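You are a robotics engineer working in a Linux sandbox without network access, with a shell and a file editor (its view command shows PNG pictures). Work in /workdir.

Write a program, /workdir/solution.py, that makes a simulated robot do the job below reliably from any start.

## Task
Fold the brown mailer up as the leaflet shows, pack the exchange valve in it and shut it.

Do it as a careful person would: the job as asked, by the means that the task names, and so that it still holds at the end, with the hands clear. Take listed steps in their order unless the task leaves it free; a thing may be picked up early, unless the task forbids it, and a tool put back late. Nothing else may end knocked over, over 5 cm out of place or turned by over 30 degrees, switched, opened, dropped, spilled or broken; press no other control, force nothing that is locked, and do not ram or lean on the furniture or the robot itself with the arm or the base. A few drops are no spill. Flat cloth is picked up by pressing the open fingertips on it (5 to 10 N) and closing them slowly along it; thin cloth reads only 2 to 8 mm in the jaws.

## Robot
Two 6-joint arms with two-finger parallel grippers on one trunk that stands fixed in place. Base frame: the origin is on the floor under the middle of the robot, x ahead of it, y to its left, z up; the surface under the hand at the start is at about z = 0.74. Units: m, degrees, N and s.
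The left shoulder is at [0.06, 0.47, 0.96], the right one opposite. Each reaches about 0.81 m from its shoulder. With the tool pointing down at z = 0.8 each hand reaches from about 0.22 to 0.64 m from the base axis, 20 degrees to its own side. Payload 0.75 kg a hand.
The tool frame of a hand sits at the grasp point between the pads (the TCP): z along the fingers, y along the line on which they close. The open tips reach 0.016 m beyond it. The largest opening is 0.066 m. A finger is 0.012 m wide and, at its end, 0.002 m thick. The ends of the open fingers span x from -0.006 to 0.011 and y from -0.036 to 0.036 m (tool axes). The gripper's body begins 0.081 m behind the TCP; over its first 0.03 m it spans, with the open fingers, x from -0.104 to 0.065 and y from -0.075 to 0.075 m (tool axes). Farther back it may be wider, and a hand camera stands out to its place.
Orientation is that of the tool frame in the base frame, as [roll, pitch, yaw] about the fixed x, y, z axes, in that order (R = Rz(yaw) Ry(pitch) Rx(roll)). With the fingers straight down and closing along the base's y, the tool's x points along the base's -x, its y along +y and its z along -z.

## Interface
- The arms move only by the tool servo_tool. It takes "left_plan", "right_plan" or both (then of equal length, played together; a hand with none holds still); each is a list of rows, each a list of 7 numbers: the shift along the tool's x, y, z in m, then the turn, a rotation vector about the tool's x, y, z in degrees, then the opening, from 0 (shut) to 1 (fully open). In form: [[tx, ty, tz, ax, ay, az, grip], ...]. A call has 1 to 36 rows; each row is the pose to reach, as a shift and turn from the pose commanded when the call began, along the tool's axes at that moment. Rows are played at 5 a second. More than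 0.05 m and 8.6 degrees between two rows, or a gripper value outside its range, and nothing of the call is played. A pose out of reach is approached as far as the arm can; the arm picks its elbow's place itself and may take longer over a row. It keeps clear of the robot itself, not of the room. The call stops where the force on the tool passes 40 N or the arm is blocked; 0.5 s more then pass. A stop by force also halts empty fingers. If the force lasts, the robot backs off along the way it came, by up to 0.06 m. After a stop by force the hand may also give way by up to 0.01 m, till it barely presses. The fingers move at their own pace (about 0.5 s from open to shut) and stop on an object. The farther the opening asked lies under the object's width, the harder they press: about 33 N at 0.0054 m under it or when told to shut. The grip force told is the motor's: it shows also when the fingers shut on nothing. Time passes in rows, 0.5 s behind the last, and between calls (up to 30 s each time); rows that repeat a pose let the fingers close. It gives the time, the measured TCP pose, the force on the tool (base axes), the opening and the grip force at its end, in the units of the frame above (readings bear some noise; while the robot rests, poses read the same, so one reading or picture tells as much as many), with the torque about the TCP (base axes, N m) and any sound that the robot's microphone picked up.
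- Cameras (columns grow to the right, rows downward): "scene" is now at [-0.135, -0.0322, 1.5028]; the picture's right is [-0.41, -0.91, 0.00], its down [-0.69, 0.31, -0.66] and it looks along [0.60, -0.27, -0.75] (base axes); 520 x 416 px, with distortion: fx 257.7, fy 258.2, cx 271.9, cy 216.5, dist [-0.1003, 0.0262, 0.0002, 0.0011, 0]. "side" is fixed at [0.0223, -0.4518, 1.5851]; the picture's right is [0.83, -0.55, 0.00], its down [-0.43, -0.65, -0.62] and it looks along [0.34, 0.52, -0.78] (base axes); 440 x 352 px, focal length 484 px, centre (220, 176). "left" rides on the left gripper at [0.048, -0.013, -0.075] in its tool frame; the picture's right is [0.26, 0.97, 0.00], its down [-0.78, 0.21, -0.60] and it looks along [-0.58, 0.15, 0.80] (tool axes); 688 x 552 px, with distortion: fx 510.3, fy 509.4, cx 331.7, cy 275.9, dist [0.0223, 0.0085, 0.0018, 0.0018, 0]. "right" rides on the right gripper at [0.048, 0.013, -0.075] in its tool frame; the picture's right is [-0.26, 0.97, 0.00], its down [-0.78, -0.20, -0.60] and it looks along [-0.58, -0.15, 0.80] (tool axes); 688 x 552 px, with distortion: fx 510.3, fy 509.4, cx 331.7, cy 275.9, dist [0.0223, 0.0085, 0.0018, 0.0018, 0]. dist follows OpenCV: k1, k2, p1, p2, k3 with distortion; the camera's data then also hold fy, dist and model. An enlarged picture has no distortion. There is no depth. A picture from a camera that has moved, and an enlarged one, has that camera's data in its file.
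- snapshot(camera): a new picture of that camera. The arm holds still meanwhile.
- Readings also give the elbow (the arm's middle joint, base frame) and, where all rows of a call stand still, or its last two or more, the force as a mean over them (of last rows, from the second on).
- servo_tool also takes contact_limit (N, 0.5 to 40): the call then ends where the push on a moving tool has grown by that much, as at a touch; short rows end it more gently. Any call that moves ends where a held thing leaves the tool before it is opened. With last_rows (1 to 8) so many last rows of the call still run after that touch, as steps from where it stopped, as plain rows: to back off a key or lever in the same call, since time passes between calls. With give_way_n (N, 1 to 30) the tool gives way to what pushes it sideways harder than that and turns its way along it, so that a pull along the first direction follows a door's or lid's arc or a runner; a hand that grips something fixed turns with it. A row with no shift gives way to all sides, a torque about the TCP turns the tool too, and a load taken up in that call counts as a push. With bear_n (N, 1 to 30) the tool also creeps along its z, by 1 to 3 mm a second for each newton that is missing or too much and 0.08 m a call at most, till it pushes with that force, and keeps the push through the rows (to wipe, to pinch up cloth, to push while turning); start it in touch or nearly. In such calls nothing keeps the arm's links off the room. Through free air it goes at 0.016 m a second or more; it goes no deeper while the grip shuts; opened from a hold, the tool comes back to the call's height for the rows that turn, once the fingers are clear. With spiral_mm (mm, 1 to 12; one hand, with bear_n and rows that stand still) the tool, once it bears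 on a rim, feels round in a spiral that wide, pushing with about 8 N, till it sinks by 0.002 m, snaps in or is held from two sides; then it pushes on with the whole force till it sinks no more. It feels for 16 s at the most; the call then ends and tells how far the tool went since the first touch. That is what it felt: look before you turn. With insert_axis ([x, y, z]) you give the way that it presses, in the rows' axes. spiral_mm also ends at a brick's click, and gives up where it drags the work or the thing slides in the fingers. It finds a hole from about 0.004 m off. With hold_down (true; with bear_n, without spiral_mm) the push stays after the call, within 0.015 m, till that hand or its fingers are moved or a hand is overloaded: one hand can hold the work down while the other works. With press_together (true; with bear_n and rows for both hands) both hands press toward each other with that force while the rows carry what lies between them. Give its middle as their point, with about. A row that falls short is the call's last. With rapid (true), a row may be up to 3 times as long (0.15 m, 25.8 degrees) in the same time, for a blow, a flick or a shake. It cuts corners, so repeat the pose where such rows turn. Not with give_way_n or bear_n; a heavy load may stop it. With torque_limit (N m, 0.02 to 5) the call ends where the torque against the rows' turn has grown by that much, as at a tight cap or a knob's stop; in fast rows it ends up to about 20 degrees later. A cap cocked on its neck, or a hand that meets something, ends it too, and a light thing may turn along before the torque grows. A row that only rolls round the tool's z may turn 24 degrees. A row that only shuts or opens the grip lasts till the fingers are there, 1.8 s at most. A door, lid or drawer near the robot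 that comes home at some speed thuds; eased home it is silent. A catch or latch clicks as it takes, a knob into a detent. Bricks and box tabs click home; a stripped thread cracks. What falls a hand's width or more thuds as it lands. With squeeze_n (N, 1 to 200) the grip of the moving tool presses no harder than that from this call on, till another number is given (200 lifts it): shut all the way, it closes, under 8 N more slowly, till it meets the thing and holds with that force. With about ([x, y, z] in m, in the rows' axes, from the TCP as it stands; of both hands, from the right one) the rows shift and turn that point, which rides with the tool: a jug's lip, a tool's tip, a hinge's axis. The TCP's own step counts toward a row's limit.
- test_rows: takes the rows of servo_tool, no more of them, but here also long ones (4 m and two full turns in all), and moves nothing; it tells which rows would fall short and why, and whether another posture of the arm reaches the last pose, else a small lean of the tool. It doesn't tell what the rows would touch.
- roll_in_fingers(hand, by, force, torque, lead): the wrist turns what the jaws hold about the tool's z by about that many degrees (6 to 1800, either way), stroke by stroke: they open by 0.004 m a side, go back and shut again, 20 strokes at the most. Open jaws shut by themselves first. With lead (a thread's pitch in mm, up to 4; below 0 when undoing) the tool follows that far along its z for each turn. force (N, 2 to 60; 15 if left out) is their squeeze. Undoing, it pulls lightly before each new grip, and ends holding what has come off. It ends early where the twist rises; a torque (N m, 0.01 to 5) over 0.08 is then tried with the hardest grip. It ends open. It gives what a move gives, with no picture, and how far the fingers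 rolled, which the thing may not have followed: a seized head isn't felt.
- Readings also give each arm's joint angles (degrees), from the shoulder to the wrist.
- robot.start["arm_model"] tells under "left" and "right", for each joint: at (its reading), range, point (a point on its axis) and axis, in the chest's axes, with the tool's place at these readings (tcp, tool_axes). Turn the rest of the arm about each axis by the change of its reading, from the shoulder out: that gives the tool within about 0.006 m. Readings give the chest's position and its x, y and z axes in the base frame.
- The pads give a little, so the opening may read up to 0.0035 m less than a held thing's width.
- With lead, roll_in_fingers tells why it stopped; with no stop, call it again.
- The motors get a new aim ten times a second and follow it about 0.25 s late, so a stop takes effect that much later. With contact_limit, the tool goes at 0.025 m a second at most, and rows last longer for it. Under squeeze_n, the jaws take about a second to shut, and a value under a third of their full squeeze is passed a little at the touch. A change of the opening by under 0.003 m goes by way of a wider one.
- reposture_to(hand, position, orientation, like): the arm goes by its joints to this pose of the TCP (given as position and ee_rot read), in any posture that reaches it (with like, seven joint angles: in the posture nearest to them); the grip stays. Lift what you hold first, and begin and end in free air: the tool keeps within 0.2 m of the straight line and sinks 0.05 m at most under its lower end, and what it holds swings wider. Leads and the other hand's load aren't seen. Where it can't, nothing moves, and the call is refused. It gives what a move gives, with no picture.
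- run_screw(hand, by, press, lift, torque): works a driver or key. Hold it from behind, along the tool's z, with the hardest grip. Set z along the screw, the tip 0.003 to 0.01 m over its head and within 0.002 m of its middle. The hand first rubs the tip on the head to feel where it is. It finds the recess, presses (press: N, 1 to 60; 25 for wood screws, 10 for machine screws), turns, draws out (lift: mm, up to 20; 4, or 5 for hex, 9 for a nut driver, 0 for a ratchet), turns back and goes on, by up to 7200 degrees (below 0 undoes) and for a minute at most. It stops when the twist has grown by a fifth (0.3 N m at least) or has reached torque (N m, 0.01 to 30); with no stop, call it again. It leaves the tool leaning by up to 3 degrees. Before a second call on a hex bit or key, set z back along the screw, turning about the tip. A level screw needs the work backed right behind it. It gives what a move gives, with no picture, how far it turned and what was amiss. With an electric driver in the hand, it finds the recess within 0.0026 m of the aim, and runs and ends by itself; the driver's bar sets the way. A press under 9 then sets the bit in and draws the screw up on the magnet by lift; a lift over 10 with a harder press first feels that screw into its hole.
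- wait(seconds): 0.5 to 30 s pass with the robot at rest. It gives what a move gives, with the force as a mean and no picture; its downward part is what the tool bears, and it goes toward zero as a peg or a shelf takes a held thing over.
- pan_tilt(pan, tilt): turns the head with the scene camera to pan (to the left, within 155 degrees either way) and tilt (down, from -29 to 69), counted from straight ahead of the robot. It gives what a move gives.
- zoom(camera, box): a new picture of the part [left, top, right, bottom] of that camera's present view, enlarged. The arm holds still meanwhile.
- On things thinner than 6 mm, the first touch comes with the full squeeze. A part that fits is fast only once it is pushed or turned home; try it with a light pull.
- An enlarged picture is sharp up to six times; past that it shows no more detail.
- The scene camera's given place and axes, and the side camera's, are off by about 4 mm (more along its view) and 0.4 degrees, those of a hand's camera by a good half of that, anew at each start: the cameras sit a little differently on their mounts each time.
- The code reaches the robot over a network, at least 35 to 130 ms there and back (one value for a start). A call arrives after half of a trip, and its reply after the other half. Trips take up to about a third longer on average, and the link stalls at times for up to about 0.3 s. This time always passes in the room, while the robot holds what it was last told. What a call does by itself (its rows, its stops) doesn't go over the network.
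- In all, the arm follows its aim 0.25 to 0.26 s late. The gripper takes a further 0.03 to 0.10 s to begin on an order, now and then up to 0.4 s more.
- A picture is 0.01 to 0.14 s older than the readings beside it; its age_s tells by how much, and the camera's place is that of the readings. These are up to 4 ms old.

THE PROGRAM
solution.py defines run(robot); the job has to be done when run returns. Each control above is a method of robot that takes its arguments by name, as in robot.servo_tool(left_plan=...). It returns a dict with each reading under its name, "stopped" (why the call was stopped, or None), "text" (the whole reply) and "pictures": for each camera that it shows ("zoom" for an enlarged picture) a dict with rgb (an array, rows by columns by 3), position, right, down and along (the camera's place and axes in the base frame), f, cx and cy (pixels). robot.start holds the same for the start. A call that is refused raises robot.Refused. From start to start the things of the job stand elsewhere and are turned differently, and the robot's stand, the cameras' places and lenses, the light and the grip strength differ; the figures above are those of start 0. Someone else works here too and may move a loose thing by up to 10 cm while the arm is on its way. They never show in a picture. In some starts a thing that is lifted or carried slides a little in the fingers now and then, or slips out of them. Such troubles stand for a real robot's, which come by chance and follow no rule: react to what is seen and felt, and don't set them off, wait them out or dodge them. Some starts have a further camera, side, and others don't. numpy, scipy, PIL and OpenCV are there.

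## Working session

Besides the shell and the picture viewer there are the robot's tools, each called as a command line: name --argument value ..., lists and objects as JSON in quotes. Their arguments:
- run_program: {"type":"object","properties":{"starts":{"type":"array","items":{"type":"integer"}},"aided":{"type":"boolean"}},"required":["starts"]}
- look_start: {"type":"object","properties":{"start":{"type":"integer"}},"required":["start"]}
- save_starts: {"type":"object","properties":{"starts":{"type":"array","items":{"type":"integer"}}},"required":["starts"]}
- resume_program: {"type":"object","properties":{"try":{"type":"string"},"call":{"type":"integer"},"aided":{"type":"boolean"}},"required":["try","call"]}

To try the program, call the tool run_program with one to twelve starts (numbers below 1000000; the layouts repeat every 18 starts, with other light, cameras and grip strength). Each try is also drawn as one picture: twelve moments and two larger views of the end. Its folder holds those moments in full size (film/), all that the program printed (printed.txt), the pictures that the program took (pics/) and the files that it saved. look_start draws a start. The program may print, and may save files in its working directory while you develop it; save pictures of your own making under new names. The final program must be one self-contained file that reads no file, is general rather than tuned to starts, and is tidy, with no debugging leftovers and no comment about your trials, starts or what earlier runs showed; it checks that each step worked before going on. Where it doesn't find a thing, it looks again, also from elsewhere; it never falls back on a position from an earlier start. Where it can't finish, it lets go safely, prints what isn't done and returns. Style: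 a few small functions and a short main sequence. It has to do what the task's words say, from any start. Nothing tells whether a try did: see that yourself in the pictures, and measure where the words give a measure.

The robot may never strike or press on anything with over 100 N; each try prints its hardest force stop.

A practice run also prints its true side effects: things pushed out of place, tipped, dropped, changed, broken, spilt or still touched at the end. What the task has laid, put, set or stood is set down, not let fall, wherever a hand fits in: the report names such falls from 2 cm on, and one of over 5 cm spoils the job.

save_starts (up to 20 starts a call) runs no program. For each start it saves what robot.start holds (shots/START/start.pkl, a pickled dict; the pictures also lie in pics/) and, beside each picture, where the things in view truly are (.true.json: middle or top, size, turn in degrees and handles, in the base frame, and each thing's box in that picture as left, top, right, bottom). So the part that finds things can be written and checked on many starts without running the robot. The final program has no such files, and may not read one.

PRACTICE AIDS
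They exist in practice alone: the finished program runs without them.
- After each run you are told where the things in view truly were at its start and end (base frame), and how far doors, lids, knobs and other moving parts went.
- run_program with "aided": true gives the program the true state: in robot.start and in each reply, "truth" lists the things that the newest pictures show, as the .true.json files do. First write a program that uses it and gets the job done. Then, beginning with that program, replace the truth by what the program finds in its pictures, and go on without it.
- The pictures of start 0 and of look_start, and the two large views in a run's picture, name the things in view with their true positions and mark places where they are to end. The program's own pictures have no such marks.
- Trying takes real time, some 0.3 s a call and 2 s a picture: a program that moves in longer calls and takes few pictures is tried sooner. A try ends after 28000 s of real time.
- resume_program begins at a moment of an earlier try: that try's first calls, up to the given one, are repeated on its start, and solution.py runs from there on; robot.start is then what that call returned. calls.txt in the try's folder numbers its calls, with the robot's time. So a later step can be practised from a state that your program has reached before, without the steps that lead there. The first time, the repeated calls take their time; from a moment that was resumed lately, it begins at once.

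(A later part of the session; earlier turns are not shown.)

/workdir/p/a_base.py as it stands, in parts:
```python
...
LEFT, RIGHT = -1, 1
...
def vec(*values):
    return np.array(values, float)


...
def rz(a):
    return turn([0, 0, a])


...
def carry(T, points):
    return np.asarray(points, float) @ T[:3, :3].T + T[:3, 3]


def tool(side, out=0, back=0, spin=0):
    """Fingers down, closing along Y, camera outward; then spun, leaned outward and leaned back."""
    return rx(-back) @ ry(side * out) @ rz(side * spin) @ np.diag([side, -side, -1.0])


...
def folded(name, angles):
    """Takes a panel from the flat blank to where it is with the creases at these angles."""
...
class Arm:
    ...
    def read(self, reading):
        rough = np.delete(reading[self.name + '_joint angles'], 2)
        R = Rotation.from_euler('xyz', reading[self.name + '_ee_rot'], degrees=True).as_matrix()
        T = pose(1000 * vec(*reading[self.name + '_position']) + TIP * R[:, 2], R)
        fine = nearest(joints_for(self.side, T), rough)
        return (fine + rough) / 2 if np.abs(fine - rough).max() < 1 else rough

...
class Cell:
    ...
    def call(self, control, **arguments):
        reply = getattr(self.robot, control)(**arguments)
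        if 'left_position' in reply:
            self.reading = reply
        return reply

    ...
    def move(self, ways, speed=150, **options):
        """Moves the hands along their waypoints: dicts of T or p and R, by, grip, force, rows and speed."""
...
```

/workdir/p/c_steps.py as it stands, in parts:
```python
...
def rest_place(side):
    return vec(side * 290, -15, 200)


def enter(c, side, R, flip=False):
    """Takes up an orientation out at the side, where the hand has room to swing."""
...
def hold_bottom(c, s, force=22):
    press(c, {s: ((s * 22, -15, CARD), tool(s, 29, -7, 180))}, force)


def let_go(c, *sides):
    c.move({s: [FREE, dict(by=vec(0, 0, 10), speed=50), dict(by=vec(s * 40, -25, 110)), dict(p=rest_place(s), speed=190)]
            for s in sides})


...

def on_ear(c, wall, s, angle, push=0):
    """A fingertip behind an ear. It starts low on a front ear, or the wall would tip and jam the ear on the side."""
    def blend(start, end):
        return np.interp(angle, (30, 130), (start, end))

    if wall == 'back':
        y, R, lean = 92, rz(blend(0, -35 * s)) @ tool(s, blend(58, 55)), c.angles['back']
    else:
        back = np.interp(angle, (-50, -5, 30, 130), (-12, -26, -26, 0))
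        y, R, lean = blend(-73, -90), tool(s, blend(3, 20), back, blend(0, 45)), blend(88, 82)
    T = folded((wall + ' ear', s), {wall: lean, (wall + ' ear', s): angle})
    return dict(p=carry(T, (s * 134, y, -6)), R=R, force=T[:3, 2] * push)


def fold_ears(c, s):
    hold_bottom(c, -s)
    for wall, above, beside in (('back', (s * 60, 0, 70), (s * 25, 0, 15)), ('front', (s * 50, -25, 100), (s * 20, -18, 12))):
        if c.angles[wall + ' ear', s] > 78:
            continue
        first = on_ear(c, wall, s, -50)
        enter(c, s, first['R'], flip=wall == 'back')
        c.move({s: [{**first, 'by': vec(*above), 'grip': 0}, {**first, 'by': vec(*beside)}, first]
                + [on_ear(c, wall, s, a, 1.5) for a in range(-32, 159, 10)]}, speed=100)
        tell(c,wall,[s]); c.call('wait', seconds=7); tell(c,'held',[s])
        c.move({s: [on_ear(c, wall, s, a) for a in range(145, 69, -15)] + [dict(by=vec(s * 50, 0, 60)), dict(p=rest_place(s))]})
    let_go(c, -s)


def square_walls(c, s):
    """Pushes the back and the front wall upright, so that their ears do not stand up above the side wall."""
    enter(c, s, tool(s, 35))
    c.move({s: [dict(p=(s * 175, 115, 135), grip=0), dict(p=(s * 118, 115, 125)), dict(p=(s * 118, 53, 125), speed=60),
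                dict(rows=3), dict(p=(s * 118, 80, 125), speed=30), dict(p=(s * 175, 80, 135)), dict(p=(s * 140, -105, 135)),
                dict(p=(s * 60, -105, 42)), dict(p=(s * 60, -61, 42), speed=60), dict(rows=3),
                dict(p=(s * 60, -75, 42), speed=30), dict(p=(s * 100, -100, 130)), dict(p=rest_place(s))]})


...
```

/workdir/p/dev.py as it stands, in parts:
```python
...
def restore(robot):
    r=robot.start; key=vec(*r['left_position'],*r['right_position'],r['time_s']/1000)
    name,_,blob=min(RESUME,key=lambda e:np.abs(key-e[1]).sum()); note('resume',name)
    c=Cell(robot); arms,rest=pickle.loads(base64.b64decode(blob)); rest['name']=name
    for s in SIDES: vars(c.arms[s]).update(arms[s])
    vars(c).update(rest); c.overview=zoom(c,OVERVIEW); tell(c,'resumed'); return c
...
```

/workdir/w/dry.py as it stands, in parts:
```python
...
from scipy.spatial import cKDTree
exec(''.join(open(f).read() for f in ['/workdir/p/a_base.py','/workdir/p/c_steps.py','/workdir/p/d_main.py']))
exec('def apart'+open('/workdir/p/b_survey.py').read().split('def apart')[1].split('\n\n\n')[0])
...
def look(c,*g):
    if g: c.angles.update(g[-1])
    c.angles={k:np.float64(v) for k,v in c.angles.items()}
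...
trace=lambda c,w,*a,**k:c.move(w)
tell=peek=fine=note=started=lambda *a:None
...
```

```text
truly, at the end (base frame, m): brown mailer middle [0.44, -0.01, 0.741], turned -103.0 degrees; exchange valve middle [0.574, -0.292, 0.763], turned 89.0 degrees; brown mailer inside top [0.444, -0.011, 0.743], turned -103.0 degrees; brown mailer right lid wing middle [0.485, -0.131, 0.858], turned to 0.1 degrees (shut 90.0, open 0.0); brown mailer left lid wing middle [0.533, 0.08, 0.858], turned to 2.2 degrees (shut 90.0, open 0.0); brown mailer right inner wall middle [0.397, -0.196, 0.743], turned to 0.1 degrees (shut 90.0, open 0.0); brown mailer left inner wall middle [0.483, 0.177, 0.742], turned to 0.0 degrees (shut 90.0, open 0.0); brown mailer right wall top middle [0.404, -0.165, 0.742], turned to 0.2 degrees (shut 90.0, open 0.0); brown mailer left wall top middle [0.476, 0.146, 0.742], turned to 1.2 degrees (shut 90.0, open 0.0); brown mailer left front ear middle [0.414, 0.12, 0.769], turned to 12.5 degrees (shut 90.0, open 0.0); brown mailer right front ear middle [0.349, -0.112, 0.769], turned to -12.9 degrees (shut 90.0, open 0.0); brown mailer right back ear middle [0.482, -0.142, 0.768], turned to -20.7 degrees (shut 90.0, open 0.0); brown mailer right outer wall middle [0.411, -0.134, 0.742], turned to 0.6 degrees (shut 90.0, open 0.0); brown mailer left outer wall middle [0.469, 0.115, 0.742], turned to 0.0 degrees (shut 90.0, open 0.0); brown mailer left back ear middle [0.496, 0.076, 0.772], turned to 87.2 degrees (shut 90.0, open 0.0); brown mailer tuck flap middle [0.518, -0.028, 0.939], turned to 0.1 degrees (shut 90.0, open 0.0)
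truly, parts that move: brown mailer left outer wall turns from 90 (shut) to 0 (open) degrees: -0 at the start, -4.8 to 1.3 on the way, 0 at the end; brown mailer left back ear turns from 90 (shut) to 0 (open) degrees: 0 at the start, -56 to 148.5 on the way, 87.2 at the end; brown mailer left wall top turns from 90 (shut) to 0 (open) degrees: 0 at the start, -0.1 to 3.8 on the way, 1.2 at the end; brown mailer back wall turns from 90 (shut) to 0 (open) degrees: -0 at the start, -0 to 155.4 on the way, 84.3 at the end; brown mailer left inner wall turns from 90 (shut) to 0 (open) degrees: 0 at the start, 0 to 0.1 on the way, 0 at the end; brown mailer left front ear turns from 90 (shut) to 0 (open) degrees: -0 at the start, -28.7 to 27.3 on the way, 12.5 at the end; brown mailer front wall turns from 90 (shut) to 0 (open) degrees: 0 at the start, 0 to 148.6 on the way, 88.6 at the end; brown mailer left lid wing turns from 90 (shut) to 0 (open) degrees: 0 at the start, -17.4 to 40.7 on the way, 2.2 at the end
Not finished: could not fold the left ears in

start 23: the program ran to its end; ended at 617 s after 215 calls; force stops 0; side effects: none; picture: runs/070_start23/film.png
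truly, at the start (base frame, m): brown mailer middle [0.29, 0.057, 0.741], turned -82.0 degrees; exchange valve middle [0.504, -0.209, 0.763], turned 159.0 degrees; brown mailer inside top [0.294, 0.058, 0.743], turned -82.0 degrees; brown mailer left back ear middle [0.359, 0.189, 0.741], turned to 0.0 degrees (shut 90.0, open 0.0); brown mailer left lid wing middle [0.448, 0.189, 0.741], turned to 0.0 degrees (shut 90.0, open 0.0); brown mailer back wall middle [0.377, 0.07, 0.741], turned to -0.0 degrees (shut 90.0, open 0.0); brown mailer lid middle [0.463, 0.082, 0.741], turned to -0.0 degrees (shut 90.0, open 0.0); brown mailer left outer wall middle [0.272, 0.183, 0.741], turned to -0.0 degrees (shut 90.0, open 0.0); brown mailer left wall top middle [0.267, 0.215, 0.741], turned to 0.0 degrees (shut 90.0, open 0.0); brown mailer left inner wall middle [0.263, 0.247, 0.741], turned to 0.0 degrees (shut 90.0, open 0.0); brown mailer tuck flap middle [0.545, 0.094, 0.741], turned to -0.0 degrees (shut 90.0, open 0.0); brown mailer right inner wall middle [0.318, -0.133, 0.741], turned to 0.0 degrees (shut 90.0, open 0.0); brown mailer right wall top middle [0.313, -0.101, 0.741], turned to 0.0 degrees (shut 90.0, open 0.0); brown mailer right lid wing middle [0.48, -0.025, 0.741], turned to 0.0 degrees (shut 90.0, open 0.0); brown mailer right back ear middle [0.393, -0.05, 0.741], turned to 0.0 degrees (shut 90.0, open 0.0); brown mailer left front ear middle [0.187, 0.164, 0.741], turned to -0.0 degrees (shut 90.0, open 0.0)
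truly, at the end (base frame, m): brown mailer middle [0.443, -0.012, 0.741], turned -104.0 degrees; exchange valve middle [0.572, -0.296, 0.763], turned 90.0 degrees; brown mailer inside top [0.446, -0.013, 0.743], turned -104.0 degrees; brown mailer left lid wing middle [0.534, 0.076, 0.858], turned to 3.6 degrees (shut 90.0, open 0.0); brown mailer right lid wing middle [0.483, -0.134, 0.858], turned to 0.1 degrees (shut 90.0, open 0.0); brown mailer left inner wall middle [0.489, 0.174, 0.742], turned to 0.0 degrees (shut 90.0, open 0.0); brown mailer right inner wall middle [0.396, -0.198, 0.743], turned to 0.1 degrees (shut 90.0, open 0.0); brown mailer left wall top middle [0.481, 0.143, 0.742], turned to 1.2 degrees (shut 90.0, open 0.0); brown mailer right wall top middle [0.404, -0.168, 0.742], turned to 0.1 degrees (shut 90.0, open 0.0); brown mailer left front ear middle [0.419, 0.117, 0.769], turned to 13.5 degrees (shut 90.0, open 0.0); brown mailer right front ear middle [0.35, -0.114, 0.769], turned to -12.0 degrees (shut 90.0, open 0.0); brown mailer left outer wall middle [0.473, 0.111, 0.742], turned to 0.0 degrees (shut 90.0, open 0.0); brown mailer right back ear middle [0.483, -0.145, 0.768], turned to -23.6 degrees (shut 90.0, open 0.0); brown mailer right outer wall middle [0.412, -0.136, 0.742], turned to 0.6 degrees (shut 90.0, open 0.0); brown mailer left back ear middle [0.5, 0.072, 0.771], turned to 87.2 degrees (shut 90.0, open 0.0); brown mailer tuck flap middle [0.516, -0.031, 0.939], turned to 0.1 degrees (shut 90.0, open 0.0)
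truly, parts that move: brown mailer left back ear turns from 90 (shut) to 0 (open) degrees: 0 at the start, -57.4 to 148.5 on the way, 87.2 at the end; brown mailer left lid wing turns from 90 (shut) to 0 (open) degrees: 0 at the start, -17 to 63.6 on the way, 3.6 at the end; brown mailer back wall turns from 90 (shut) to 0 (open) degrees: -0 at the start, -0 to 155.8 on the way, 85.3 at the end; brown mailer lid turns from 90 (shut) to 0 (open) degrees: -0 at the start, -4.3 to 14.5 on the way, -0.2 at the end; brown mailer left outer wall turns from 90 (shut) to 0 (open) degrees: -0 at the start, -4.8 to 2 on the way, 0 at the end; brown mailer left wall top turns from 90 (shut) to 0 (open) degrees: 0 at the start, -0.1 to 3.8 on the way, 1.2 at the end; brown mailer left inner wall turns from 90 (shut) to 0 (open) degrees: 0 at the start, 0 to 0.1 on the way, 0 at the end; brown mailer tuck flap turns from 90 (shut) to 0 (open) degrees: -0 at the start, -0 to 0.1 on the way, 0.1 at the end
Not finished: could not fold the left ears in

start 24: the program ran to its end; ended at 644 s after 221 calls; force stops 0; side effects: none; picture: runs/070_start24/film.png
truly, at the start (base frame, m): brown mailer middle [0.335, 0.174, 0.741], turned -121.0 degrees; exchange valve middle [0.417, -0.123, 0.763], turned -163.0 degrees; brown mailer inside top [0.339, 0.172, 0.743], turned -121.0 degrees; brown mailer right back ear middle [0.349, 0.026, 0.741], turned to 0.0 degrees (shut 90.0, open 0.0); brown mailer right lid wing middle [0.432, -0.008, 0.741], turned to 0.0 degrees (shut 90.0, open 0.0); brown mailer right inner wall middle [0.238, 0.009, 0.741], turned to 0.0 degrees (shut 90.0, open 0.0); brown mailer right wall top middle [0.254, 0.037, 0.741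], turned to 0.0 degrees (shut 90.0, open 0.0); brown mailer left front ear middle [0.322, 0.323, 0.741], turned to -0.0 degrees (shut 90.0, open 0.0); brown mailer left outer wall middle [0.4, 0.284, 0.741], turned to -0.0 degrees (shut 90.0, open 0.0); brown mailer right outer wall middle [0.271, 0.065, 0.741], turned to -0.0 degrees (shut 90.0, open 0.0); brown mailer left wall top middle [0.417, 0.312, 0.741], turned to 0.0 degrees (shut 90.0, open 0.0); brown mailer left inner wall middle [0.433, 0.339, 0.741], turned to 0.0 degrees (shut 90.0, open 0.0); brown mailer front wall middle [0.26, 0.219, 0.741], turned to 0.0 degrees (shut 90.0, open 0.0); brown mailer back wall middle [0.411, 0.13, 0.741], turned to -0.0 degrees (shut 90.0, open 0.0); brown mailer left back ear middle [0.472, 0.235, 0.741], turned to 0.0 degrees (shut 90.0, open 0.0); brown mailer lid middle [0.486, 0.086, 0.741], turned to -0.0 degrees (shut 90.0, open 0.0)
truly, at the end (base frame, m): brown mailer middle [0.447, -0.012, 0.741], turned -104.0 degrees; exchange valve middle [0.577, -0.297, 0.763], turned -91.0 degrees; brown mailer inside top [0.451, -0.013, 0.743], turned -104.0 degrees; brown mailer right lid wing middle [0.488, -0.134, 0.858], turned to 0.1 degrees (shut 90.0, open 0.0); brown mailer left lid wing middle [0.54, 0.077, 0.858], turned to 3.2 degrees (shut 90.0, open 0.0); brown mailer right inner wall middle [0.401, -0.198, 0.743], turned to 0.1 degrees (shut 90.0, open 0.0); brown mailer left inner wall middle [0.494, 0.174, 0.742], turned to 0.1 degrees (shut 90.0, open 0.0); brown mailer right wall top middle [0.408, -0.167, 0.742], turned to 0.2 degrees (shut 90.0, open 0.0); brown mailer left wall top middle [0.486, 0.143, 0.742], turned to 1.2 degrees (shut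 90.0, open 0.0); brown mailer left front ear middle [0.424, 0.118, 0.769], turned to 11.9 degrees (shut 90.0, open 0.0); brown mailer right front ear middle [0.354, -0.112, 0.769], turned to -14.6 degrees (shut 90.0, open 0.0); brown mailer right outer wall middle [0.416, -0.136, 0.742], turned to 0.6 degrees (shut 90.0, open 0.0); brown mailer right back ear middle [0.489, -0.144, 0.768], turned to -26.9 degrees (shut 90.0, open 0.0); brown mailer left outer wall middle [0.479, 0.112, 0.742], turned to 0.0 degrees (shut 90.0, open 0.0); leaflet middle [0.715, 0.149, 0.873], turned -94.0 degrees; brown mailer left back ear middle [0.505, 0.072, 0.771], turned to 89.0 degrees (shut 90.0, open 0.0)
truly, parts that move: brown mailer right back ear turns from 90 (shut) to 0 (open) degrees: 0 at the start, -63.5 to 0.1 on the way, -26.9 at the end; brown mailer right lid wing turns from 90 (shut) to 0 (open) degrees: 0 at the start, 0 to 0.1 on the way, 0.1 at the end; brown mailer right inner wall turns from 90 (shut) to 0 (open) degrees: 0 at the start, 0 to 0.2 on the way, 0.1 at the end; brown mailer right wall top turns from 90 (shut) to 0 (open) degrees: 0 at the start, -0.2 to 0.2 on the way, 0.2 at the end; brown mailer left front ear turns from 90 (shut) to 0 (open) degrees: -0 at the start, -31.3 to 27.6 on the way, 11.9 at the end; brown mailer left outer wall turns from 90 (shut) to 0 (open) degrees: -0 at the start, -5 to 4.4 on the way, 0 at the end; brown mailer right outer wall turns from 90 (shut) to 0 (open) degrees: -0 at the start, -0 to 1.6 on the way, 0.6 at the end; brown mailer left wall top turns from 90 (shut) to 0 (open) degrees: 0 at the start, -0.1 to 3.8 on the way, 1.2 at the end
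Not finished: could not fold the left ears in

start 27: the program ran to its end; ended at 634 s after 221 calls; force stops 0; side effects: none; picture: runs/070_start27/film.png
truly, at the start (base frame, m): brown mailer middle [0.331, 0.122, 0.741], turned -91.0 degrees; exchange valve middle [0.255, -0.172, 0.763], turned 132.0 degrees; brown mailer inside top [0.335, 0.122, 0.743], turned -91.0 degrees; brown mailer right inner wall middle [0.327, -0.069, 0.741], turned to 0.0 degrees (shut 90.0, open 0.0); brown mailer right wall top middle [0.328, -0.037, 0.741], turned to 0.0 degrees (shut 90.0, open 0.0); brown mailer right outer wall middle [0.328, -0.005, 0.741], turned to -0.0 degrees (shut 90.0, open 0.0); brown mailer right back ear middle [0.415, 0.0, 0.741], turned to 0.0 degrees (shut 90.0, open 0.0); brown mailer left outer wall middle [0.333, 0.25, 0.741], turned to -0.0 degrees (shut 90.0, open 0.0); brown mailer left back ear middle [0.42, 0.242, 0.741], turned to 0.0 degrees (shut 90.0, open 0.0); brown mailer right front ear middle [0.242, 0.003, 0.741], turned to -0.0 degrees (shut 90.0, open 0.0); brown mailer back wall middle [0.419, 0.121, 0.741], turned to -0.0 degrees (shut 90.0, open 0.0); brown mailer left wall top middle [0.334, 0.282, 0.741], turned to 0.0 degrees (shut 90.0, open 0.0); brown mailer left inner wall middle [0.334, 0.314, 0.741], turned to 0.0 degrees (shut 90.0, open 0.0); brown mailer left front ear middle [0.246, 0.245, 0.741], turned to -0.0 degrees (shut 90.0, open 0.0); brown mailer left lid wing middle [0.508, 0.227, 0.741], turned to 0.0 degrees (shut 90.0, open 0.0); brown mailer front wall middle [0.243, 0.124, 0.741], turned to 0.0 degrees (shut 90.0, open 0.0)
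truly, at the end (base frame, m): brown mailer middle [0.446, -0.01, 0.741], turned -104.0 degrees; exchange valve middle [0.573, -0.295, 0.763], turned 90.0 degrees; brown mailer inside top [0.45, -0.011, 0.743], turned -104.0 degrees; brown mailer left lid wing middle [0.536, 0.079, 0.858], turned to 3.2 degrees (shut 90.0, open 0.0); brown mailer right lid wing middle [0.487, -0.132, 0.858], turned to 0.2 degrees (shut 90.0, open 0.0); brown mailer left inner wall middle [0.491, 0.176, 0.742], turned to 0.1 degrees (shut 90.0, open 0.0); brown mailer right inner wall middle [0.401, -0.197, 0.743], turned to 0.1 degrees (shut 90.0, open 0.0); brown mailer left wall top middle [0.483, 0.145, 0.742], turned to 1.2 degrees (shut 90.0, open 0.0); brown mailer right wall top middle [0.408, -0.166, 0.742], turned to 0.2 degrees (shut 90.0, open 0.0); brown mailer left front ear middle [0.42, 0.12, 0.769], turned to 6.8 degrees (shut 90.0, open 0.0); brown mailer right front ear middle [0.352, -0.11, 0.769], turned to -21.1 degrees (shut 90.0, open 0.0); brown mailer left outer wall middle [0.476, 0.114, 0.741], turned to -0.0 degrees (shut 90.0, open 0.0); brown mailer right back ear middle [0.488, -0.142, 0.768], turned to -24.6 degrees (shut 90.0, open 0.0); brown mailer right outer wall middle [0.416, -0.134, 0.742], turned to 0.6 degrees (shut 90.0, open 0.0); brown mailer left back ear middle [0.502, 0.074, 0.771], turned to 89.7 degrees (shut 90.0, open 0.0); leaflet middle [0.728, 0.17, 0.873], turned -90.0 degrees
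truly, parts that move: brown mailer right inner wall turns from 90 (shut) to 0 (open) degrees: 0 at the start, -0.1 to 0.1 on the way, 0.1 at the end; brown mailer right wall top turns from 90 (shut) to 0 (open) degrees: 0 at the start, -0.1 to 0.3 on the way, 0.2 at the end; brown mailer right outer wall turns from 90 (shut) to 0 (open) degrees: -0 at the start, -0 to 1.6 on the way, 0.6 at the end; brown mailer right back ear turns from 90 (shut) to 0 (open) degrees: 0 at the start, -62.6 to 0.3 on the way, -24.6 at the end; brown mailer left outer wall turns from 90 (shut) to 0 (open) degrees: -0 at the start, -4.8 to 2.3 on the way, -0 at the end; brown mailer left back ear turns from 90 (shut) to 0 (open) degrees: 0 at the start, -62.6 to 152.4 on the way, 89.7 at the end; brown mailer right front ear turns from 90 (shut) to 0 (open) degrees: -0 at the start, -44.7 to -0 on the way, -21.1 at the end; brown mailer back wall turns from 90 (shut) to 0 (open) degrees: -0 at the start, -0 to 157.4 on the way, 85.5 at the end
Not finished: could not fold the left ears in

start 29: the program ran to its end; ended at 761 s after 270 calls; force stops 1, the hardest at 42 N; side effects: none; picture: runs/070_start29/film.png
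truly, at the start (base frame, m): brown mailer middle [0.262, 0.213, 0.741], turned -87.0 degrees; exchange valve middle [0.441, -0.13, 0.763], turned -17.0 degrees; brown mailer inside top [0.266, 0.214, 0.743], turned -87.0 degrees; brown mailer right inner wall middle [0.272, 0.022, 0.741], turned to 0.0 degrees (shut 90.0, open 0.0); brown mailer right wall top middle [0.27, 0.054, 0.741], turned to 0.0 degrees (shut 90.0, open 0.0); brown mailer right outer wall middle [0.268, 0.086, 0.741], turned to -0.0 degrees (shut 90.0, open 0.0); brown mailer right back ear middle [0.355, 0.097, 0.741], turned to 0.0 degrees (shut 90.0, open 0.0); brown mailer right front ear middle [0.182, 0.088, 0.741], turned to -0.0 degrees (shut 90.0, open 0.0); brown mailer left back ear middle [0.343, 0.339, 0.741], turned to 0.0 degrees (shut 90.0, open 0.0); brown mailer left lid wing middle [0.432, 0.331, 0.741], turned to 0.0 degrees (shut 90.0, open 0.0); brown mailer left outer wall middle [0.256, 0.341, 0.741], turned to -0.0 degrees (shut 90.0, open 0.0); brown mailer left wall top middle [0.254, 0.373, 0.741], turned to 0.0 degrees (shut 90.0, open 0.0); brown mailer left inner wall middle [0.252, 0.405, 0.741], turned to 0.0 degrees (shut 90.0, open 0.0); brown mailer right lid wing middle [0.443, 0.114, 0.741], turned to 0.0 degrees (shut 90.0, open 0.0); brown mailer back wall middle [0.35, 0.218, 0.741], turned to -0.0 degrees (shut 90.0, open 0.0); brown mailer lid middle [0.436, 0.222, 0.741], turned to -0.0 degrees (shut 90.0, open 0.0)
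truly, at the end (base frame, m): brown mailer middle [0.445, -0.012, 0.741], turned -105.0 degrees; exchange valve middle [0.574, -0.298, 0.763], turned -90.0 degrees; brown mailer inside top [0.449, -0.013, 0.743], turned -105.0 degrees; brown mailer left lid wing middle [0.54, 0.075, 0.858], turned to 3.3 degrees (shut 90.0, open 0.0); brown mailer right lid wing middle [0.485, -0.135, 0.858], turned to 0.1 degrees (shut 90.0, open 0.0); brown mailer left inner wall middle [0.494, 0.173, 0.742], turned to 0.1 degrees (shut 90.0, open 0.0); brown mailer right inner wall middle [0.395, -0.197, 0.742], turned to 0.1 degrees (shut 90.0, open 0.0); brown mailer left wall top middle [0.486, 0.143, 0.742], turned to 1.2 degrees (shut 90.0, open 0.0); brown mailer right wall top middle [0.403, -0.166, 0.742], turned to 0.1 degrees (shut 90.0, open 0.0); brown mailer left front ear middle [0.424, 0.119, 0.769], turned to 12.7 degrees (shut 90.0, open 0.0); brown mailer right front ear middle [0.35, -0.111, 0.769], turned to -14.1 degrees (shut 90.0, open 0.0); brown mailer left outer wall middle [0.478, 0.111, 0.742], turned to 0.0 degrees (shut 90.0, open 0.0); brown mailer right back ear middle [0.484, -0.145, 0.768], turned to -23.4 degrees (shut 90.0, open 0.0); brown mailer right outer wall middle [0.412, -0.135, 0.742], turned to 0.5 degrees (shut 90.0, open 0.0); brown mailer left back ear middle [0.504, 0.071, 0.772], turned to 89.0 degrees (shut 90.0, open 0.0); leaflet middle [0.723, 0.119, 0.873], turned -88.0 degrees
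truly, parts that move: brown mailer right inner wall turns from 90 (shut) to 0 (open) degrees: 0 at the start, 0 to 0.1 on the way, 0.1 at the end; brown mailer right wall top turns from 90 (shut) to 0 (open) degrees: 0 at the start, -0.1 to 0.6 on the way, 0.1 at the end; brown mailer right outer wall turns from 90 (shut) to 0 (open) degrees: -0 at the start, -0.1 to 1.7 on the way, 0.5 at the end; brown mailer right back ear turns from 90 (shut) to 0 (open) degrees: 0 at the start, -56.9 to 0.1 on the way, -23.4 at the end; brown mailer right front ear turns from 90 (shut) to 0 (open) degrees: -0 at the start, -30.5 to 0.1 on the way, -14.1 at the end; brown mailer left back ear turns from 90 (shut) to 0 (open) degrees: 0 at the start, -56.9 to 151.4 on the way, 89 at the end; brown mailer left lid wing turns from 90 (shut) to 0 (open) degrees: 0 at the start, -15.8 to 67.5 on the way, 3.3 at the end; brown mailer left outer wall turns from 90 (shut) to 0 (open) degrees: -0 at the start, -5.3 to 3.9 on the way, 0 at the end
set the valve aside: a move was stopped (stopped in row 10 (right hand): the force on the tool passed its limit at 42 N (the readings are from after the stop); the commanded pose is now the measured one)
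Not finished: could not fold the left ears in

start 30: the program ran to its end; ended at 608 s after 212 calls; force stops 0; side effects: none; picture: runs/070_start30/film.png
truly, at the start (base frame, m): brown mailer middle [0.252, 0.181, 0.741], turned -104.0 degrees; exchange valve middle [0.503, -0.156, 0.763], turned -174.0 degrees; brown mailer inside top [0.256, 0.18, 0.743], turned -104.0 degrees; brown mailer left back ear middle [0.365, 0.278, 0.741], turned to 0.0 degrees (shut 90.0, open 0.0); brown mailer right lid wing middle [0.397, 0.034, 0.741], turned to 0.0 degrees (shut 90.0, open 0.0); brown mailer left lid wing middle [0.448, 0.245, 0.741], turned to 0.0 degrees (shut 90.0, open 0.0); brown mailer right back ear middle [0.308, 0.043, 0.741], turned to 0.0 degrees (shut 90.0, open 0.0); brown mailer left wall top middle [0.29, 0.337, 0.741], turned to 0.0 degrees (shut 90.0, open 0.0); brown mailer left outer wall middle [0.282, 0.305, 0.741], turned to -0.0 degrees (shut 90.0, open 0.0); brown mailer left inner wall middle [0.297, 0.367, 0.741], turned to 0.0 degrees (shut 90.0, open 0.0); brown mailer right inner wall middle [0.207, -0.005, 0.741], turned to 0.0 degrees (shut 90.0, open 0.0); brown mailer right wall top middle [0.214, 0.026, 0.741], turned to 0.0 degrees (shut 90.0, open 0.0); brown mailer back wall middle [0.338, 0.16, 0.741], turned to -0.0 degrees (shut 90.0, open 0.0); brown mailer right outer wall middle [0.222, 0.057, 0.741], turned to -0.0 degrees (shut 90.0, open 0.0); brown mailer lid middle [0.422, 0.14, 0.741], turned to -0.0 degrees (shut 90.0, open 0.0); brown mailer tuck flap middle [0.502, 0.121, 0.741], turned to -0.0 degrees (shut 90.0, open 0.0)
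truly, at the end (base frame, m): brown mailer middle [0.443, -0.011, 0.741], turned -103.0 degrees; exchange valve middle [0.577, -0.292, 0.763], turned -89.0 degrees; brown mailer inside top [0.446, -0.012, 0.743], turned -103.0 degrees; brown mailer left lid wing middle [0.533, 0.079, 0.858], turned to 2.2 degrees (shut 90.0, open 0.0); brown mailer right lid wing middle [0.484, -0.132, 0.858], turned to 0.0 degrees (shut 90.0, open 0.0); brown mailer left inner wall middle [0.487, 0.175, 0.742], turned to 0.1 degrees (shut 90.0, open 0.0); brown mailer right inner wall middle [0.399, -0.198, 0.742], turned to 0.1 degrees (shut 90.0, open 0.0); brown mailer left wall top middle [0.479, 0.144, 0.742], turned to 1.2 degrees (shut 90.0, open 0.0); brown mailer right wall top middle [0.406, -0.167, 0.742], turned to 0.1 degrees (shut 90.0, open 0.0); brown mailer left front ear middle [0.417, 0.119, 0.769], turned to 10.9 degrees (shut 90.0, open 0.0); brown mailer right front ear middle [0.35, -0.112, 0.769], turned to -17.2 degrees (shut 90.0, open 0.0); leaflet middle [0.711, 0.164, 0.873], turned -91.0 degrees; brown mailer left outer wall middle [0.472, 0.113, 0.742], turned to 0.0 degrees (shut 90.0, open 0.0); brown mailer right back ear middle [0.485, -0.143, 0.768], turned to -23.3 degrees (shut 90.0, open 0.0); brown mailer right outer wall middle [0.413, -0.135, 0.742], turned to 0.5 degrees (shut 90.0, open 0.0); brown mailer left back ear middle [0.499, 0.073, 0.771], turned to 89.9 degrees (shut 90.0, open 0.0)
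truly, parts that move: brown mailer left back ear turns from 90 (shut) to 0 (open) degrees: 0 at the start, -62 to 152.8 on the way, 89.9 at the end; brown mailer right lid wing turns from 90 (shut) to 0 (open) degrees: 0 at the start, 0 to 0.1 on the way, 0 at the end; brown mailer left lid wing turns from 90 (shut) to 0 (open) degrees: 0 at the start, -16.6 to 42.1 on the way, 2.2 at the end; brown mailer right back ear turns from 90 (shut) to 0 (open) degrees: 0 at the start, -62 to 0.1 on the way, -23.3 at the end; brown mailer left wall top turns from 90 (shut) to 0 (open) degrees: 0 at the start, -0.2 to 4 on the way, 1.2 at the end; brown mailer left outer wall turns from 90 (shut) to 0 (open) degrees: -0 at the start, -5.2 to 3.5 on the way, 0 at the end; brown mailer left inner wall turns from 90 (shut) to 0 (open) degrees: 0 at the start, 0 to 0.3 on the way, 0.1 at the end; brown mailer right inner wall turns from 90 (shut) to 0 (open) degrees: 0 at the start, 0 to 0.1 on the way, 0.1 at the end
Not finished: could not fold the left ears in

start 32: the program ran to its end; ended at 640 s after 227 calls; force stops 0; side effects: none; picture: runs/070_start32/film.png
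truly, at the start (base frame, m): brown mailer middle [0.3, -0.049, 0.741], turned -99.0 degrees; exchange valve middle [0.498, -0.265, 0.763], turned -148.0 degrees; brown mailer inside top [0.304, -0.05, 0.743], turned -99.0 degrees; brown mailer right lid wing middle [0.456, -0.185, 0.741], turned to 0.0 degrees (shut 90.0, open 0.0); brown mailer right back ear middle [0.366, -0.183, 0.741], turned to 0.0 degrees (shut 90.0, open 0.0); brown mailer left outer wall middle [0.321, 0.077, 0.741], turned to -0.0 degrees (shut 90.0, open 0.0); brown mailer left front ear middle [0.235, 0.084, 0.741], turned to -0.0 degrees (shut 90.0, open 0.0); brown mailer left wall top middle [0.326, 0.108, 0.741], turned to 0.0 degrees (shut 90.0, open 0.0); brown mailer right inner wall middle [0.269, -0.238, 0.741], turned to 0.0 degrees (shut 90.0, open 0.0); brown mailer front wall middle [0.214, -0.035, 0.741], turned to 0.0 degrees (shut 90.0, open 0.0); brown mailer left inner wall middle [0.332, 0.14, 0.741], turned to 0.0 degrees (shut 90.0, open 0.0); brown mailer right wall top middle [0.274, -0.207, 0.741], turned to 0.0 degrees (shut 90.0, open 0.0); brown mailer left back ear middle [0.406, 0.056, 0.741], turned to 0.0 degrees (shut 90.0, open 0.0); brown mailer back wall middle [0.387, -0.064, 0.741], turned to -0.0 degrees (shut 90.0, open 0.0); brown mailer right outer wall middle [0.28, -0.175, 0.741], turned to -0.0 degrees (shut 90.0, open 0.0); brown mailer left lid wing middle [0.491, 0.029, 0.741], turned to 0.0 degrees (shut 90.0, open 0.0)
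truly, at the end (base frame, m): brown mailer middle [0.441, -0.014, 0.741], turned -104.0 degrees; exchange valve middle [0.573, -0.295, 0.763], turned -91.0 degrees; brown mailer inside top [0.445, -0.015, 0.743], turned -104.0 degrees; brown mailer left lid wing middle [0.532, 0.076, 0.858], turned to 3.0 degrees (shut 90.0, open 0.0); brown mailer right lid wing middle [0.483, -0.135, 0.858], turned to 0.1 degrees (shut 90.0, open 0.0); brown mailer left inner wall middle [0.486, 0.173, 0.742], turned to 0.1 degrees (shut 90.0, open 0.0); brown mailer right inner wall middle [0.396, -0.2, 0.742], turned to 0.1 degrees (shut 90.0, open 0.0); brown mailer left wall top middle [0.479, 0.142, 0.742], turned to 1.2 degrees (shut 90.0, open 0.0); brown mailer right wall top middle [0.404, -0.169, 0.742], turned to 0.1 degrees (shut 90.0, open 0.0); brown mailer left front ear middle [0.416, 0.116, 0.769], turned to 10.3 degrees (shut 90.0, open 0.0); brown mailer right front ear middle [0.348, -0.115, 0.769], turned to -16.1 degrees (shut 90.0, open 0.0); brown mailer left outer wall middle [0.471, 0.11, 0.742], turned to 0.0 degrees (shut 90.0, open 0.0); brown mailer right back ear middle [0.483, -0.146, 0.768], turned to -21.3 degrees (shut 90.0, open 0.0); brown mailer right outer wall middle [0.411, -0.138, 0.742], turned to 0.5 degrees (shut 90.0, open 0.0); brown mailer left back ear middle [0.499, 0.071, 0.772], turned to 88.4 degrees (shut 90.0, open 0.0); brown mailer tuck flap middle [0.513, -0.031, 0.939], turned to 0.1 degrees (shut 90.0, open 0.0)
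truly, parts that move: brown mailer right lid wing turns from 90 (shut) to 0 (open) degrees: 0 at the start, 0 to 0.1 on the way, 0.1 at the end; brown mailer right back ear turns from 90 (shut) to 0 (open) degrees: 0 at the start, -55.5 to 0.1 on the way, -21.3 at the end; brown mailer left outer wall turns from 90 (shut) to 0 (open) degrees: -0 at the start, -4.3 to 3.8 on the way, 0 at the end; brown mailer left front ear turns from 90 (shut) to 0 (open) degrees: -0 at the start, -34.6 to 27.2 on the way, 10.3 at the end; brown mailer left wall top turns from 90 (shut) to 0 (open) degrees: 0 at the start, -0.1 to 3.4 on the way, 1.2 at the end; brown mailer right inner wall turns from 90 (shut) to 0 (open) degrees: 0 at the start, -0.1 to 0.1 on the way, 0.1 at the end; brown mailer front wall turns from 90 (shut) to 0 (open) degrees: 0 at the start, 0 to 150 on the way, 89.3 at the end; brown mailer left inner wall turns from 90 (shut) to 0 (open) degrees: 0 at the start, 0 to 0.1 on the way, 0.1 at the end
Not finished: could not fold the left ears in

start 34: the program ran to its end; ended at 660 s after 227 calls; force stops 0; side effects: none; picture: runs/070_start34/film.png
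truly, at the start (base frame, m): brown mailer middle [0.396, 0.105, 0.741], turned -59.0 degrees; exchange valve middle [0.577, -0.202, 0.763], turned 105.0 degrees; brown mailer inside top [0.399, 0.107, 0.743], turned -59.0 degrees; brown mailer left outer wall middle [0.329, 0.214, 0.741], turned to -0.0 degrees (shut 90.0, open 0.0); brown mailer left wall top middle [0.313, 0.241, 0.741], turned to 0.0 degrees (shut 90.0, open 0.0); brown mailer left back ear middle [0.407, 0.253, 0.741], turned to 0.0 degrees (shut 90.0, open 0.0); brown mailer left inner wall middle [0.296, 0.268, 0.741], turned to 0.0 degrees (shut 90.0, open 0.0); brown mailer left front ear middle [0.259, 0.163, 0.741], turned to -0.0 degrees (shut 90.0, open 0.0); brown mailer back wall middle [0.471, 0.151, 0.741], turned to -0.0 degrees (shut 90.0, open 0.0); valve body middle [0.505, -0.957, 0.758], turned -90.0 degrees; armature needle middle [0.615, -0.883, 0.769], turned -90.0 degrees; brown mailer left lid wing middle [0.489, 0.289, 0.741], turned to 0.0 degrees (shut 90.0, open 0.0); brown mailer front wall middle [0.321, 0.059, 0.741], turned to 0.0 degrees (shut 90.0, open 0.0); valve parts block middle [0.615, -0.905, 0.755], turned -90.0 degrees; brown mailer lid middle [0.545, 0.196, 0.741], turned to -0.0 degrees (shut 90.0, open 0.0); brown mailer right outer wall middle [0.462, -0.004, 0.741], turned to -0.0 degrees (shut 90.0, open 0.0)
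truly, at the end (base frame, m): brown mailer middle [0.441, -0.006, 0.741], turned -104.0 degrees; exchange valve middle [0.574, -0.29, 0.763], turned 91.0 degrees; brown mailer inside top [0.445, -0.007, 0.743], turned -104.0 degrees; brown mailer right lid wing middle [0.482, -0.128, 0.858], turned to 0.1 degrees (shut 90.0, open 0.0); brown mailer left lid wing middle [0.534, 0.082, 0.858], turned to 3.6 degrees (shut 90.0, open 0.0); brown mailer right inner wall middle [0.394, -0.192, 0.743], turned to 0.1 degrees (shut 90.0, open 0.0); brown mailer left inner wall middle [0.489, 0.18, 0.742], turned to 0.1 degrees (shut 90.0, open 0.0); brown mailer right wall top middle [0.402, -0.161, 0.742], turned to 0.1 degrees (shut 90.0, open 0.0); brown mailer left wall top middle [0.481, 0.149, 0.742], turned to 1.2 degrees (shut 90.0, open 0.0); brown mailer left front ear middle [0.419, 0.124, 0.769], turned to 12.4 degrees (shut 90.0, open 0.0); brown mailer right front ear middle [0.348, -0.107, 0.769], turned to -13.1 degrees (shut 90.0, open 0.0); brown mailer right back ear middle [0.482, -0.139, 0.768], turned to -23.7 degrees (shut 90.0, open 0.0); brown mailer right outer wall middle [0.41, -0.13, 0.742], turned to 0.6 degrees (shut 90.0, open 0.0); brown mailer left outer wall middle [0.473, 0.117, 0.742], turned to 0.0 degrees (shut 90.0, open 0.0); brown mailer left back ear middle [0.499, 0.078, 0.771], turned to 88.0 degrees (shut 90.0, open 0.0); brown mailer tuck flap middle [0.515, -0.025, 0.939], turned to 0.1 degrees (shut 90.0, open 0.0)
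truly, parts that move: brown mailer left outer wall turns from 90 (shut) to 0 (open) degrees: -0 at the start, -4.8 to 2.3 on the way, 0 at the end; brown mailer left wall top turns from 90 (shut) to 0 (open) degrees: 0 at the start, -0.1 to 3.8 on the way, 1.2 at the end; brown mailer left back ear turns from 90 (shut) to 0 (open) degrees: 0 at the start, -58.4 to 149.7 on the way, 88 at the end; brown mailer left inner wall turns from 90 (shut) to 0 (open) degrees: 0 at the start, 0 to 0.2 on the way, 0.1 at the end; brown mailer left front ear turns from 90 (shut) to 0 (open) degrees: -0 at the start, -28.7 to 27.1 on the way, 12.4 at the end; brown mailer back wall turns from 90 (shut) to 0 (open) degrees: -0 at the start, -0 to 156.1 on the way, 85.2 at the end; brown mailer left lid wing turns from 90 (shut) to 0 (open) degrees: 0 at the start, -17 to 64.5 on the way, 3.6 at the end; brown mailer front wall turns from 90 (shut) to 0 (open) degrees: 0 at the start, 0 to 148.6 on the way, 88.6 at the end
Not finished: could not fold the left ears in
```

```bash
cd /workdir; awk '/done: fold the front wall up/{p=1} p' runs/070_start22/log.txt | cut -c1-170 | head -22; grep -n "" runs/070_start22/calls.txt | sed -n 112,135p | cut -c1-100; ls runs/070_start22/film; grep -B3 -A6 "stop" runs/070_start29/log.txt | cut -c1-170 | head -30
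```

```text
done: fold the front wall up
120 back off[-0.1,1.9,0.1] back=86 Lbe=148 |l err[0,0,1] F[-3,-3,3] w0.0
121 held off[-1.1,1.8,-0.1]  |l err[0,1,0] F[-3,-2,2] w0.0
   [124 servo_tool brown mailer moved [0.419, 0.002, 0.741]>[0.433, -0.008, 0.743] yaw -102.0 tilt 1]
125 front off[8.1,16.3,-8.5] tilt1 front=102 Lfe=27 Lbe=88 Lo=-4 Lt=3 Ro=2 |l err[-22,6,-7] F[-12,-2,3] w0.0
126 held off[8.1,16.3,-8.5] front=90 Lfe=10 Lo=0 Lt=1 |l err[-1,-10,-5] F[0,-2,0] w0.0
129 LOOK [431,-6,-102] q0.96 {Lw+4} off[-0.2,0.5,0.0] Lfe=12
135 LOOK [422,0,-92] q0.98 {Lw+4} off[0.6,1.5,0.2] Ro=0
   [139 servo_tool brown mailer moved [0.422, 0.001, 0.741]>[0.436, -0.009, 0.743] yaw -101.0 tilt 1]
140 front off[8.9,15.9,-8.7] tilt1 front=102 Lfe=27 Lo=-4 Lt=3 |l err[-18,4,-6] F[-13,-1,3] w0.0
141 held off[8.9,15.9,-8.6] tilt1 Lfe=23 |l err[-18,4,-6] F[-9,-1,-1] w0.0
144 LOOK [435,-7,-101] q0.97 {} off[-0.2,0.9,-0.0] front~89 Lfe=12 Lo=0 Lt=1
150 LOOK [423,0,-93] q0.98 {} off[0.1,1.4,-0.0] 
   [154 servo_tool brown mailer moved [0.423, 0.0, 0.741]>[0.437, -0.009, 0.743] yaw -101.0 tilt 1]
155 front off[8.5,15.8,-8.2] tilt1 front=102 back=84 Lfe=27 Lo=-4 Lt=3 Ro=2 |l err[-18,2,-7] F[-11,-2,-1] w0.0
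156 held off[8.5,15.8,-8.2] front=91 Lfe=11 Lo=0 Lt=1 |l err[-1,-11,-6] F[-2,0,-1] w0.0
159 LOOK [436,-8,-101] q0.97 {} off[-0.0,1.4,-0.1] front~89 Lfe=12
165 LOOK [426,-3,-94] q0.98 {} off[0.3,1.0,0.1] Lt=0 Ro=0
   [169 servo_tool brown mailer moved [0.426, -0.002, 0.741]>[0.44, -0.013, 0.743] yaw -103.0 tilt 1]
170 front off[9.3,15.7,-8.5] tilt1 front=101 Lfe=27 Lo=-4 Lt=3 |l err[-20,5,-7] F[-10,-2,2] w0.0
171 held off[9.3,15.7,-8.7] front=90 Lfe=11 Lo=0 Lt=1 |l err[0,-11,-5] F[-1,-1,-1] w0.0
174 LOOK [439,-12,-103] q0.97 {} off[0.4,0.5,-0.0] Lfe=12
112:112 254.4 s servo_tool
113:113 267.0 s wait
114:114 272.0 s servo_tool
115:115 274.9 s servo_tool
116:116 275.0 s zoom
117:117 278.8 s reposture_to
118:118 283.2 s servo_tool
119:119 286.4 s reposture_to
120:120 294.1 s servo_tool
121:121 301.7 s wait
122:122 305.3 s servo_tool
123:123 308.5 s reposture_to
124:124 316.2 s servo_tool
125:125 317.0 s servo_tool
126:126 324.6 s wait
127:127 328.9 s servo_tool
128:128 332.5 s servo_tool
129:129 332.6 s zoom
130:130 335.2 s reposture_to
131:131 338.2 s reposture_to
132:132 341.8 s servo_tool
133:133 347.4 s servo_tool
134:134 350.2 s servo_tool
135:135 350.3 s zoom
00_0s.png
01_24s.png
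02_49s.png
03_79s.png
04_106s.png
05_138s.png
06_187s.png
07_234s.png
08_302s.png
09_389s.png
10_484s.png
11_590s.png
51 LOOK [262,213,-87] q1.00 {} off[0.0,-0.2,-0.0] 
calibrated 1 q0.99 off[0.3, -0.1, -0.1, 0.0, -2.3, 3.9] shift[-6.6, 1.9, -1.2]
   [55 servo_tool exchange valve moved [0.441, -0.13, 0.763]>[0.485, -0.181, 0.763] yaw -13.0 tilt 0]
   [55 stop: stopped in row 10 (right hand): the force on the tool passed its limit at 42 N (the readings are from after th]
!! set the valve aside: a move was stopped (stopped in row 10 (right hand): the force on the tool passed its limit at 42 N (the readings are from after the stop); the com
60 LOOK [262,213,-87] q1.00 {} off[-0.0,-0.3,-0.0] 
68 grip off[-0.0,-0.3,-0.0]  |r err[-1,-1,0] F[0,-1,3] w34.5
   [69 servo_tool exchange valve moved [0.485, -0.181, 0.763]>[0.574, -0.298, 0.763] yaw -90.0 tilt 0]
69 set off[-0.0,-0.3,-0.0]  |r err[2,-1,-1] F[0,-1,5] w34.5
72 LOOK [262,213,-87] q1.00 {} off[-0.0,-0.3,0.3] 
done: set the valve aside
```

```bash
cd /workdir; python - <<'E'
s=open('p/c_steps.py').read()
def between(a,b,new):
    global s
    i=s.index(a); j=s.index(b,i); s=s[:i]+new+s[j:]
between('def on_ear(','def square_walls','''def on_ear(c, wall, s, angle, push=0):
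    """A low-lying finger behind an ear's end; pushed higher up, the wall would tip and jam the ear on the side."""
    def blend(start, end):
        return np.interp(angle, (30, 130), (start, end))

    T = folded((wall + ' ear', s), {wall: blend(c.angles[wall], min(84, c.angles[wall])), (wall + ' ear', s): angle})
    if wall == 'back':
        spot, R = (s * 134, 92, -6), rz(blend(0, -35 * s)) @ tool(s, blend(58, 55))
    else:
        spot, R = (s * blend(140, 134), blend(-77, -88), -6), tool(s, 54)
    return dict(p=carry(T, spot), R=R, force=T[:3, 2] * push)


def fold_ears(c, s):
    hold_bottom(c, -s)
    for wall in ('back', 'front'):
        if c.angles[wall + ' ear', s] > 78:
            continue
        first = on_ear(c, wall, s, -50)
        enter(c, s, first['R'], flip=True)
        c.move({s: [{**first, 'by': vec(s * 60, 0, 70), 'grip': 0}, {**first, 'by': vec(s * 25, 0, 15)}, first]
                + [on_ear(c, wall, s, a, 1.5) for a in range(-32, 159, 10)]}, speed=100)
        tell(c,wall,[s]); c.call('wait', seconds=7); tell(c,'held',[s])
        c.move({s: [on_ear(c, wall, s, a) for a in range(145, 69, -15)] + [dict(by=vec(s * 50, 0, 60)), dict(p=rest_place(s))]})
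    let_go(c, -s)


''')
open('p/c_steps.py','w').write(s)
E
for d in "(420,0,-90)" "(402,5,-92)"; do DRIFT="$d" python w/dry.py 7 ears | grep -v aside > "/tmp/e$d.txt" & done; wait; cat /tmp/e\(*
cat > p/e9.py <<'E'


def run(robot):
    global LOUD; LOUD=True
    c=restore(robot); s=LEFT; wall='front'
    first = on_ear(c, wall, s, -50)
    enter(c, s, first['R'], flip=True)
    c.move({s: [{**first, 'by': vec(s * 60, 0, 70), 'grip': 0}, {**first, 'by': vec(s * 25, 0, 15)}, first]}, speed=100)
    trace(c,{s:[on_ear(c, wall, s, a, 1.5) for a in range(-32, 159, 10)]},2,speed=100)
    c.call('wait', seconds=7); tell(c,'held',[s])
    c.move({s: [on_ear(c, wall, s, a) for a in range(145, 69, -15)] + [dict(by=vec(s * 50, 0, 60)), dict(p=rest_place(s))]})
    let_go(c,-s); look(c,{('front ear',s):89,('back ear',s):89,'front':80})
E
./mk p/e9.py 070_start22 122
```

```text
fold the left ears in 1 N q1<42 q3 24..34 q4 22..51 q5 87..121 step 6 
fold the left ears in -1 F q1<50 q3 -120..-27 q4 -72..-26 q5 15..57 step 12 front 1@[-62,-41,33]
fold the right ears in -1 N q1<42 q3 28..39 q4 24..56 q5 81..112 step 5 
fold the right ears in 1 F q1<48 q3 -117..-15 q4 -67..-24 q5 8..58 step 13 valve 12@[124,89,32] table 12@[118,-101,12] front 6@[62,-43,34]
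fold the left ears in 1 N q1<43 q3 27..35 q4 25..54 q5 84..115 step 5 
fold the left ears in -1 F q1<51 q3 -119..-26 q4 -70..-24 q5 15..59 step 12 front 1@[-62,-41,33]
fold the right ears in -1 N q1<43 q3 27..35 q4 25..54 q5 84..115 step 5 
fold the right ears in 1 F q1<52 q3 -119..-26 q4 -70..-24 q5 15..59 step 12 valve 12@[128,83,32] table 12@[118,-101,12] front 6@[62,-43,34]
```

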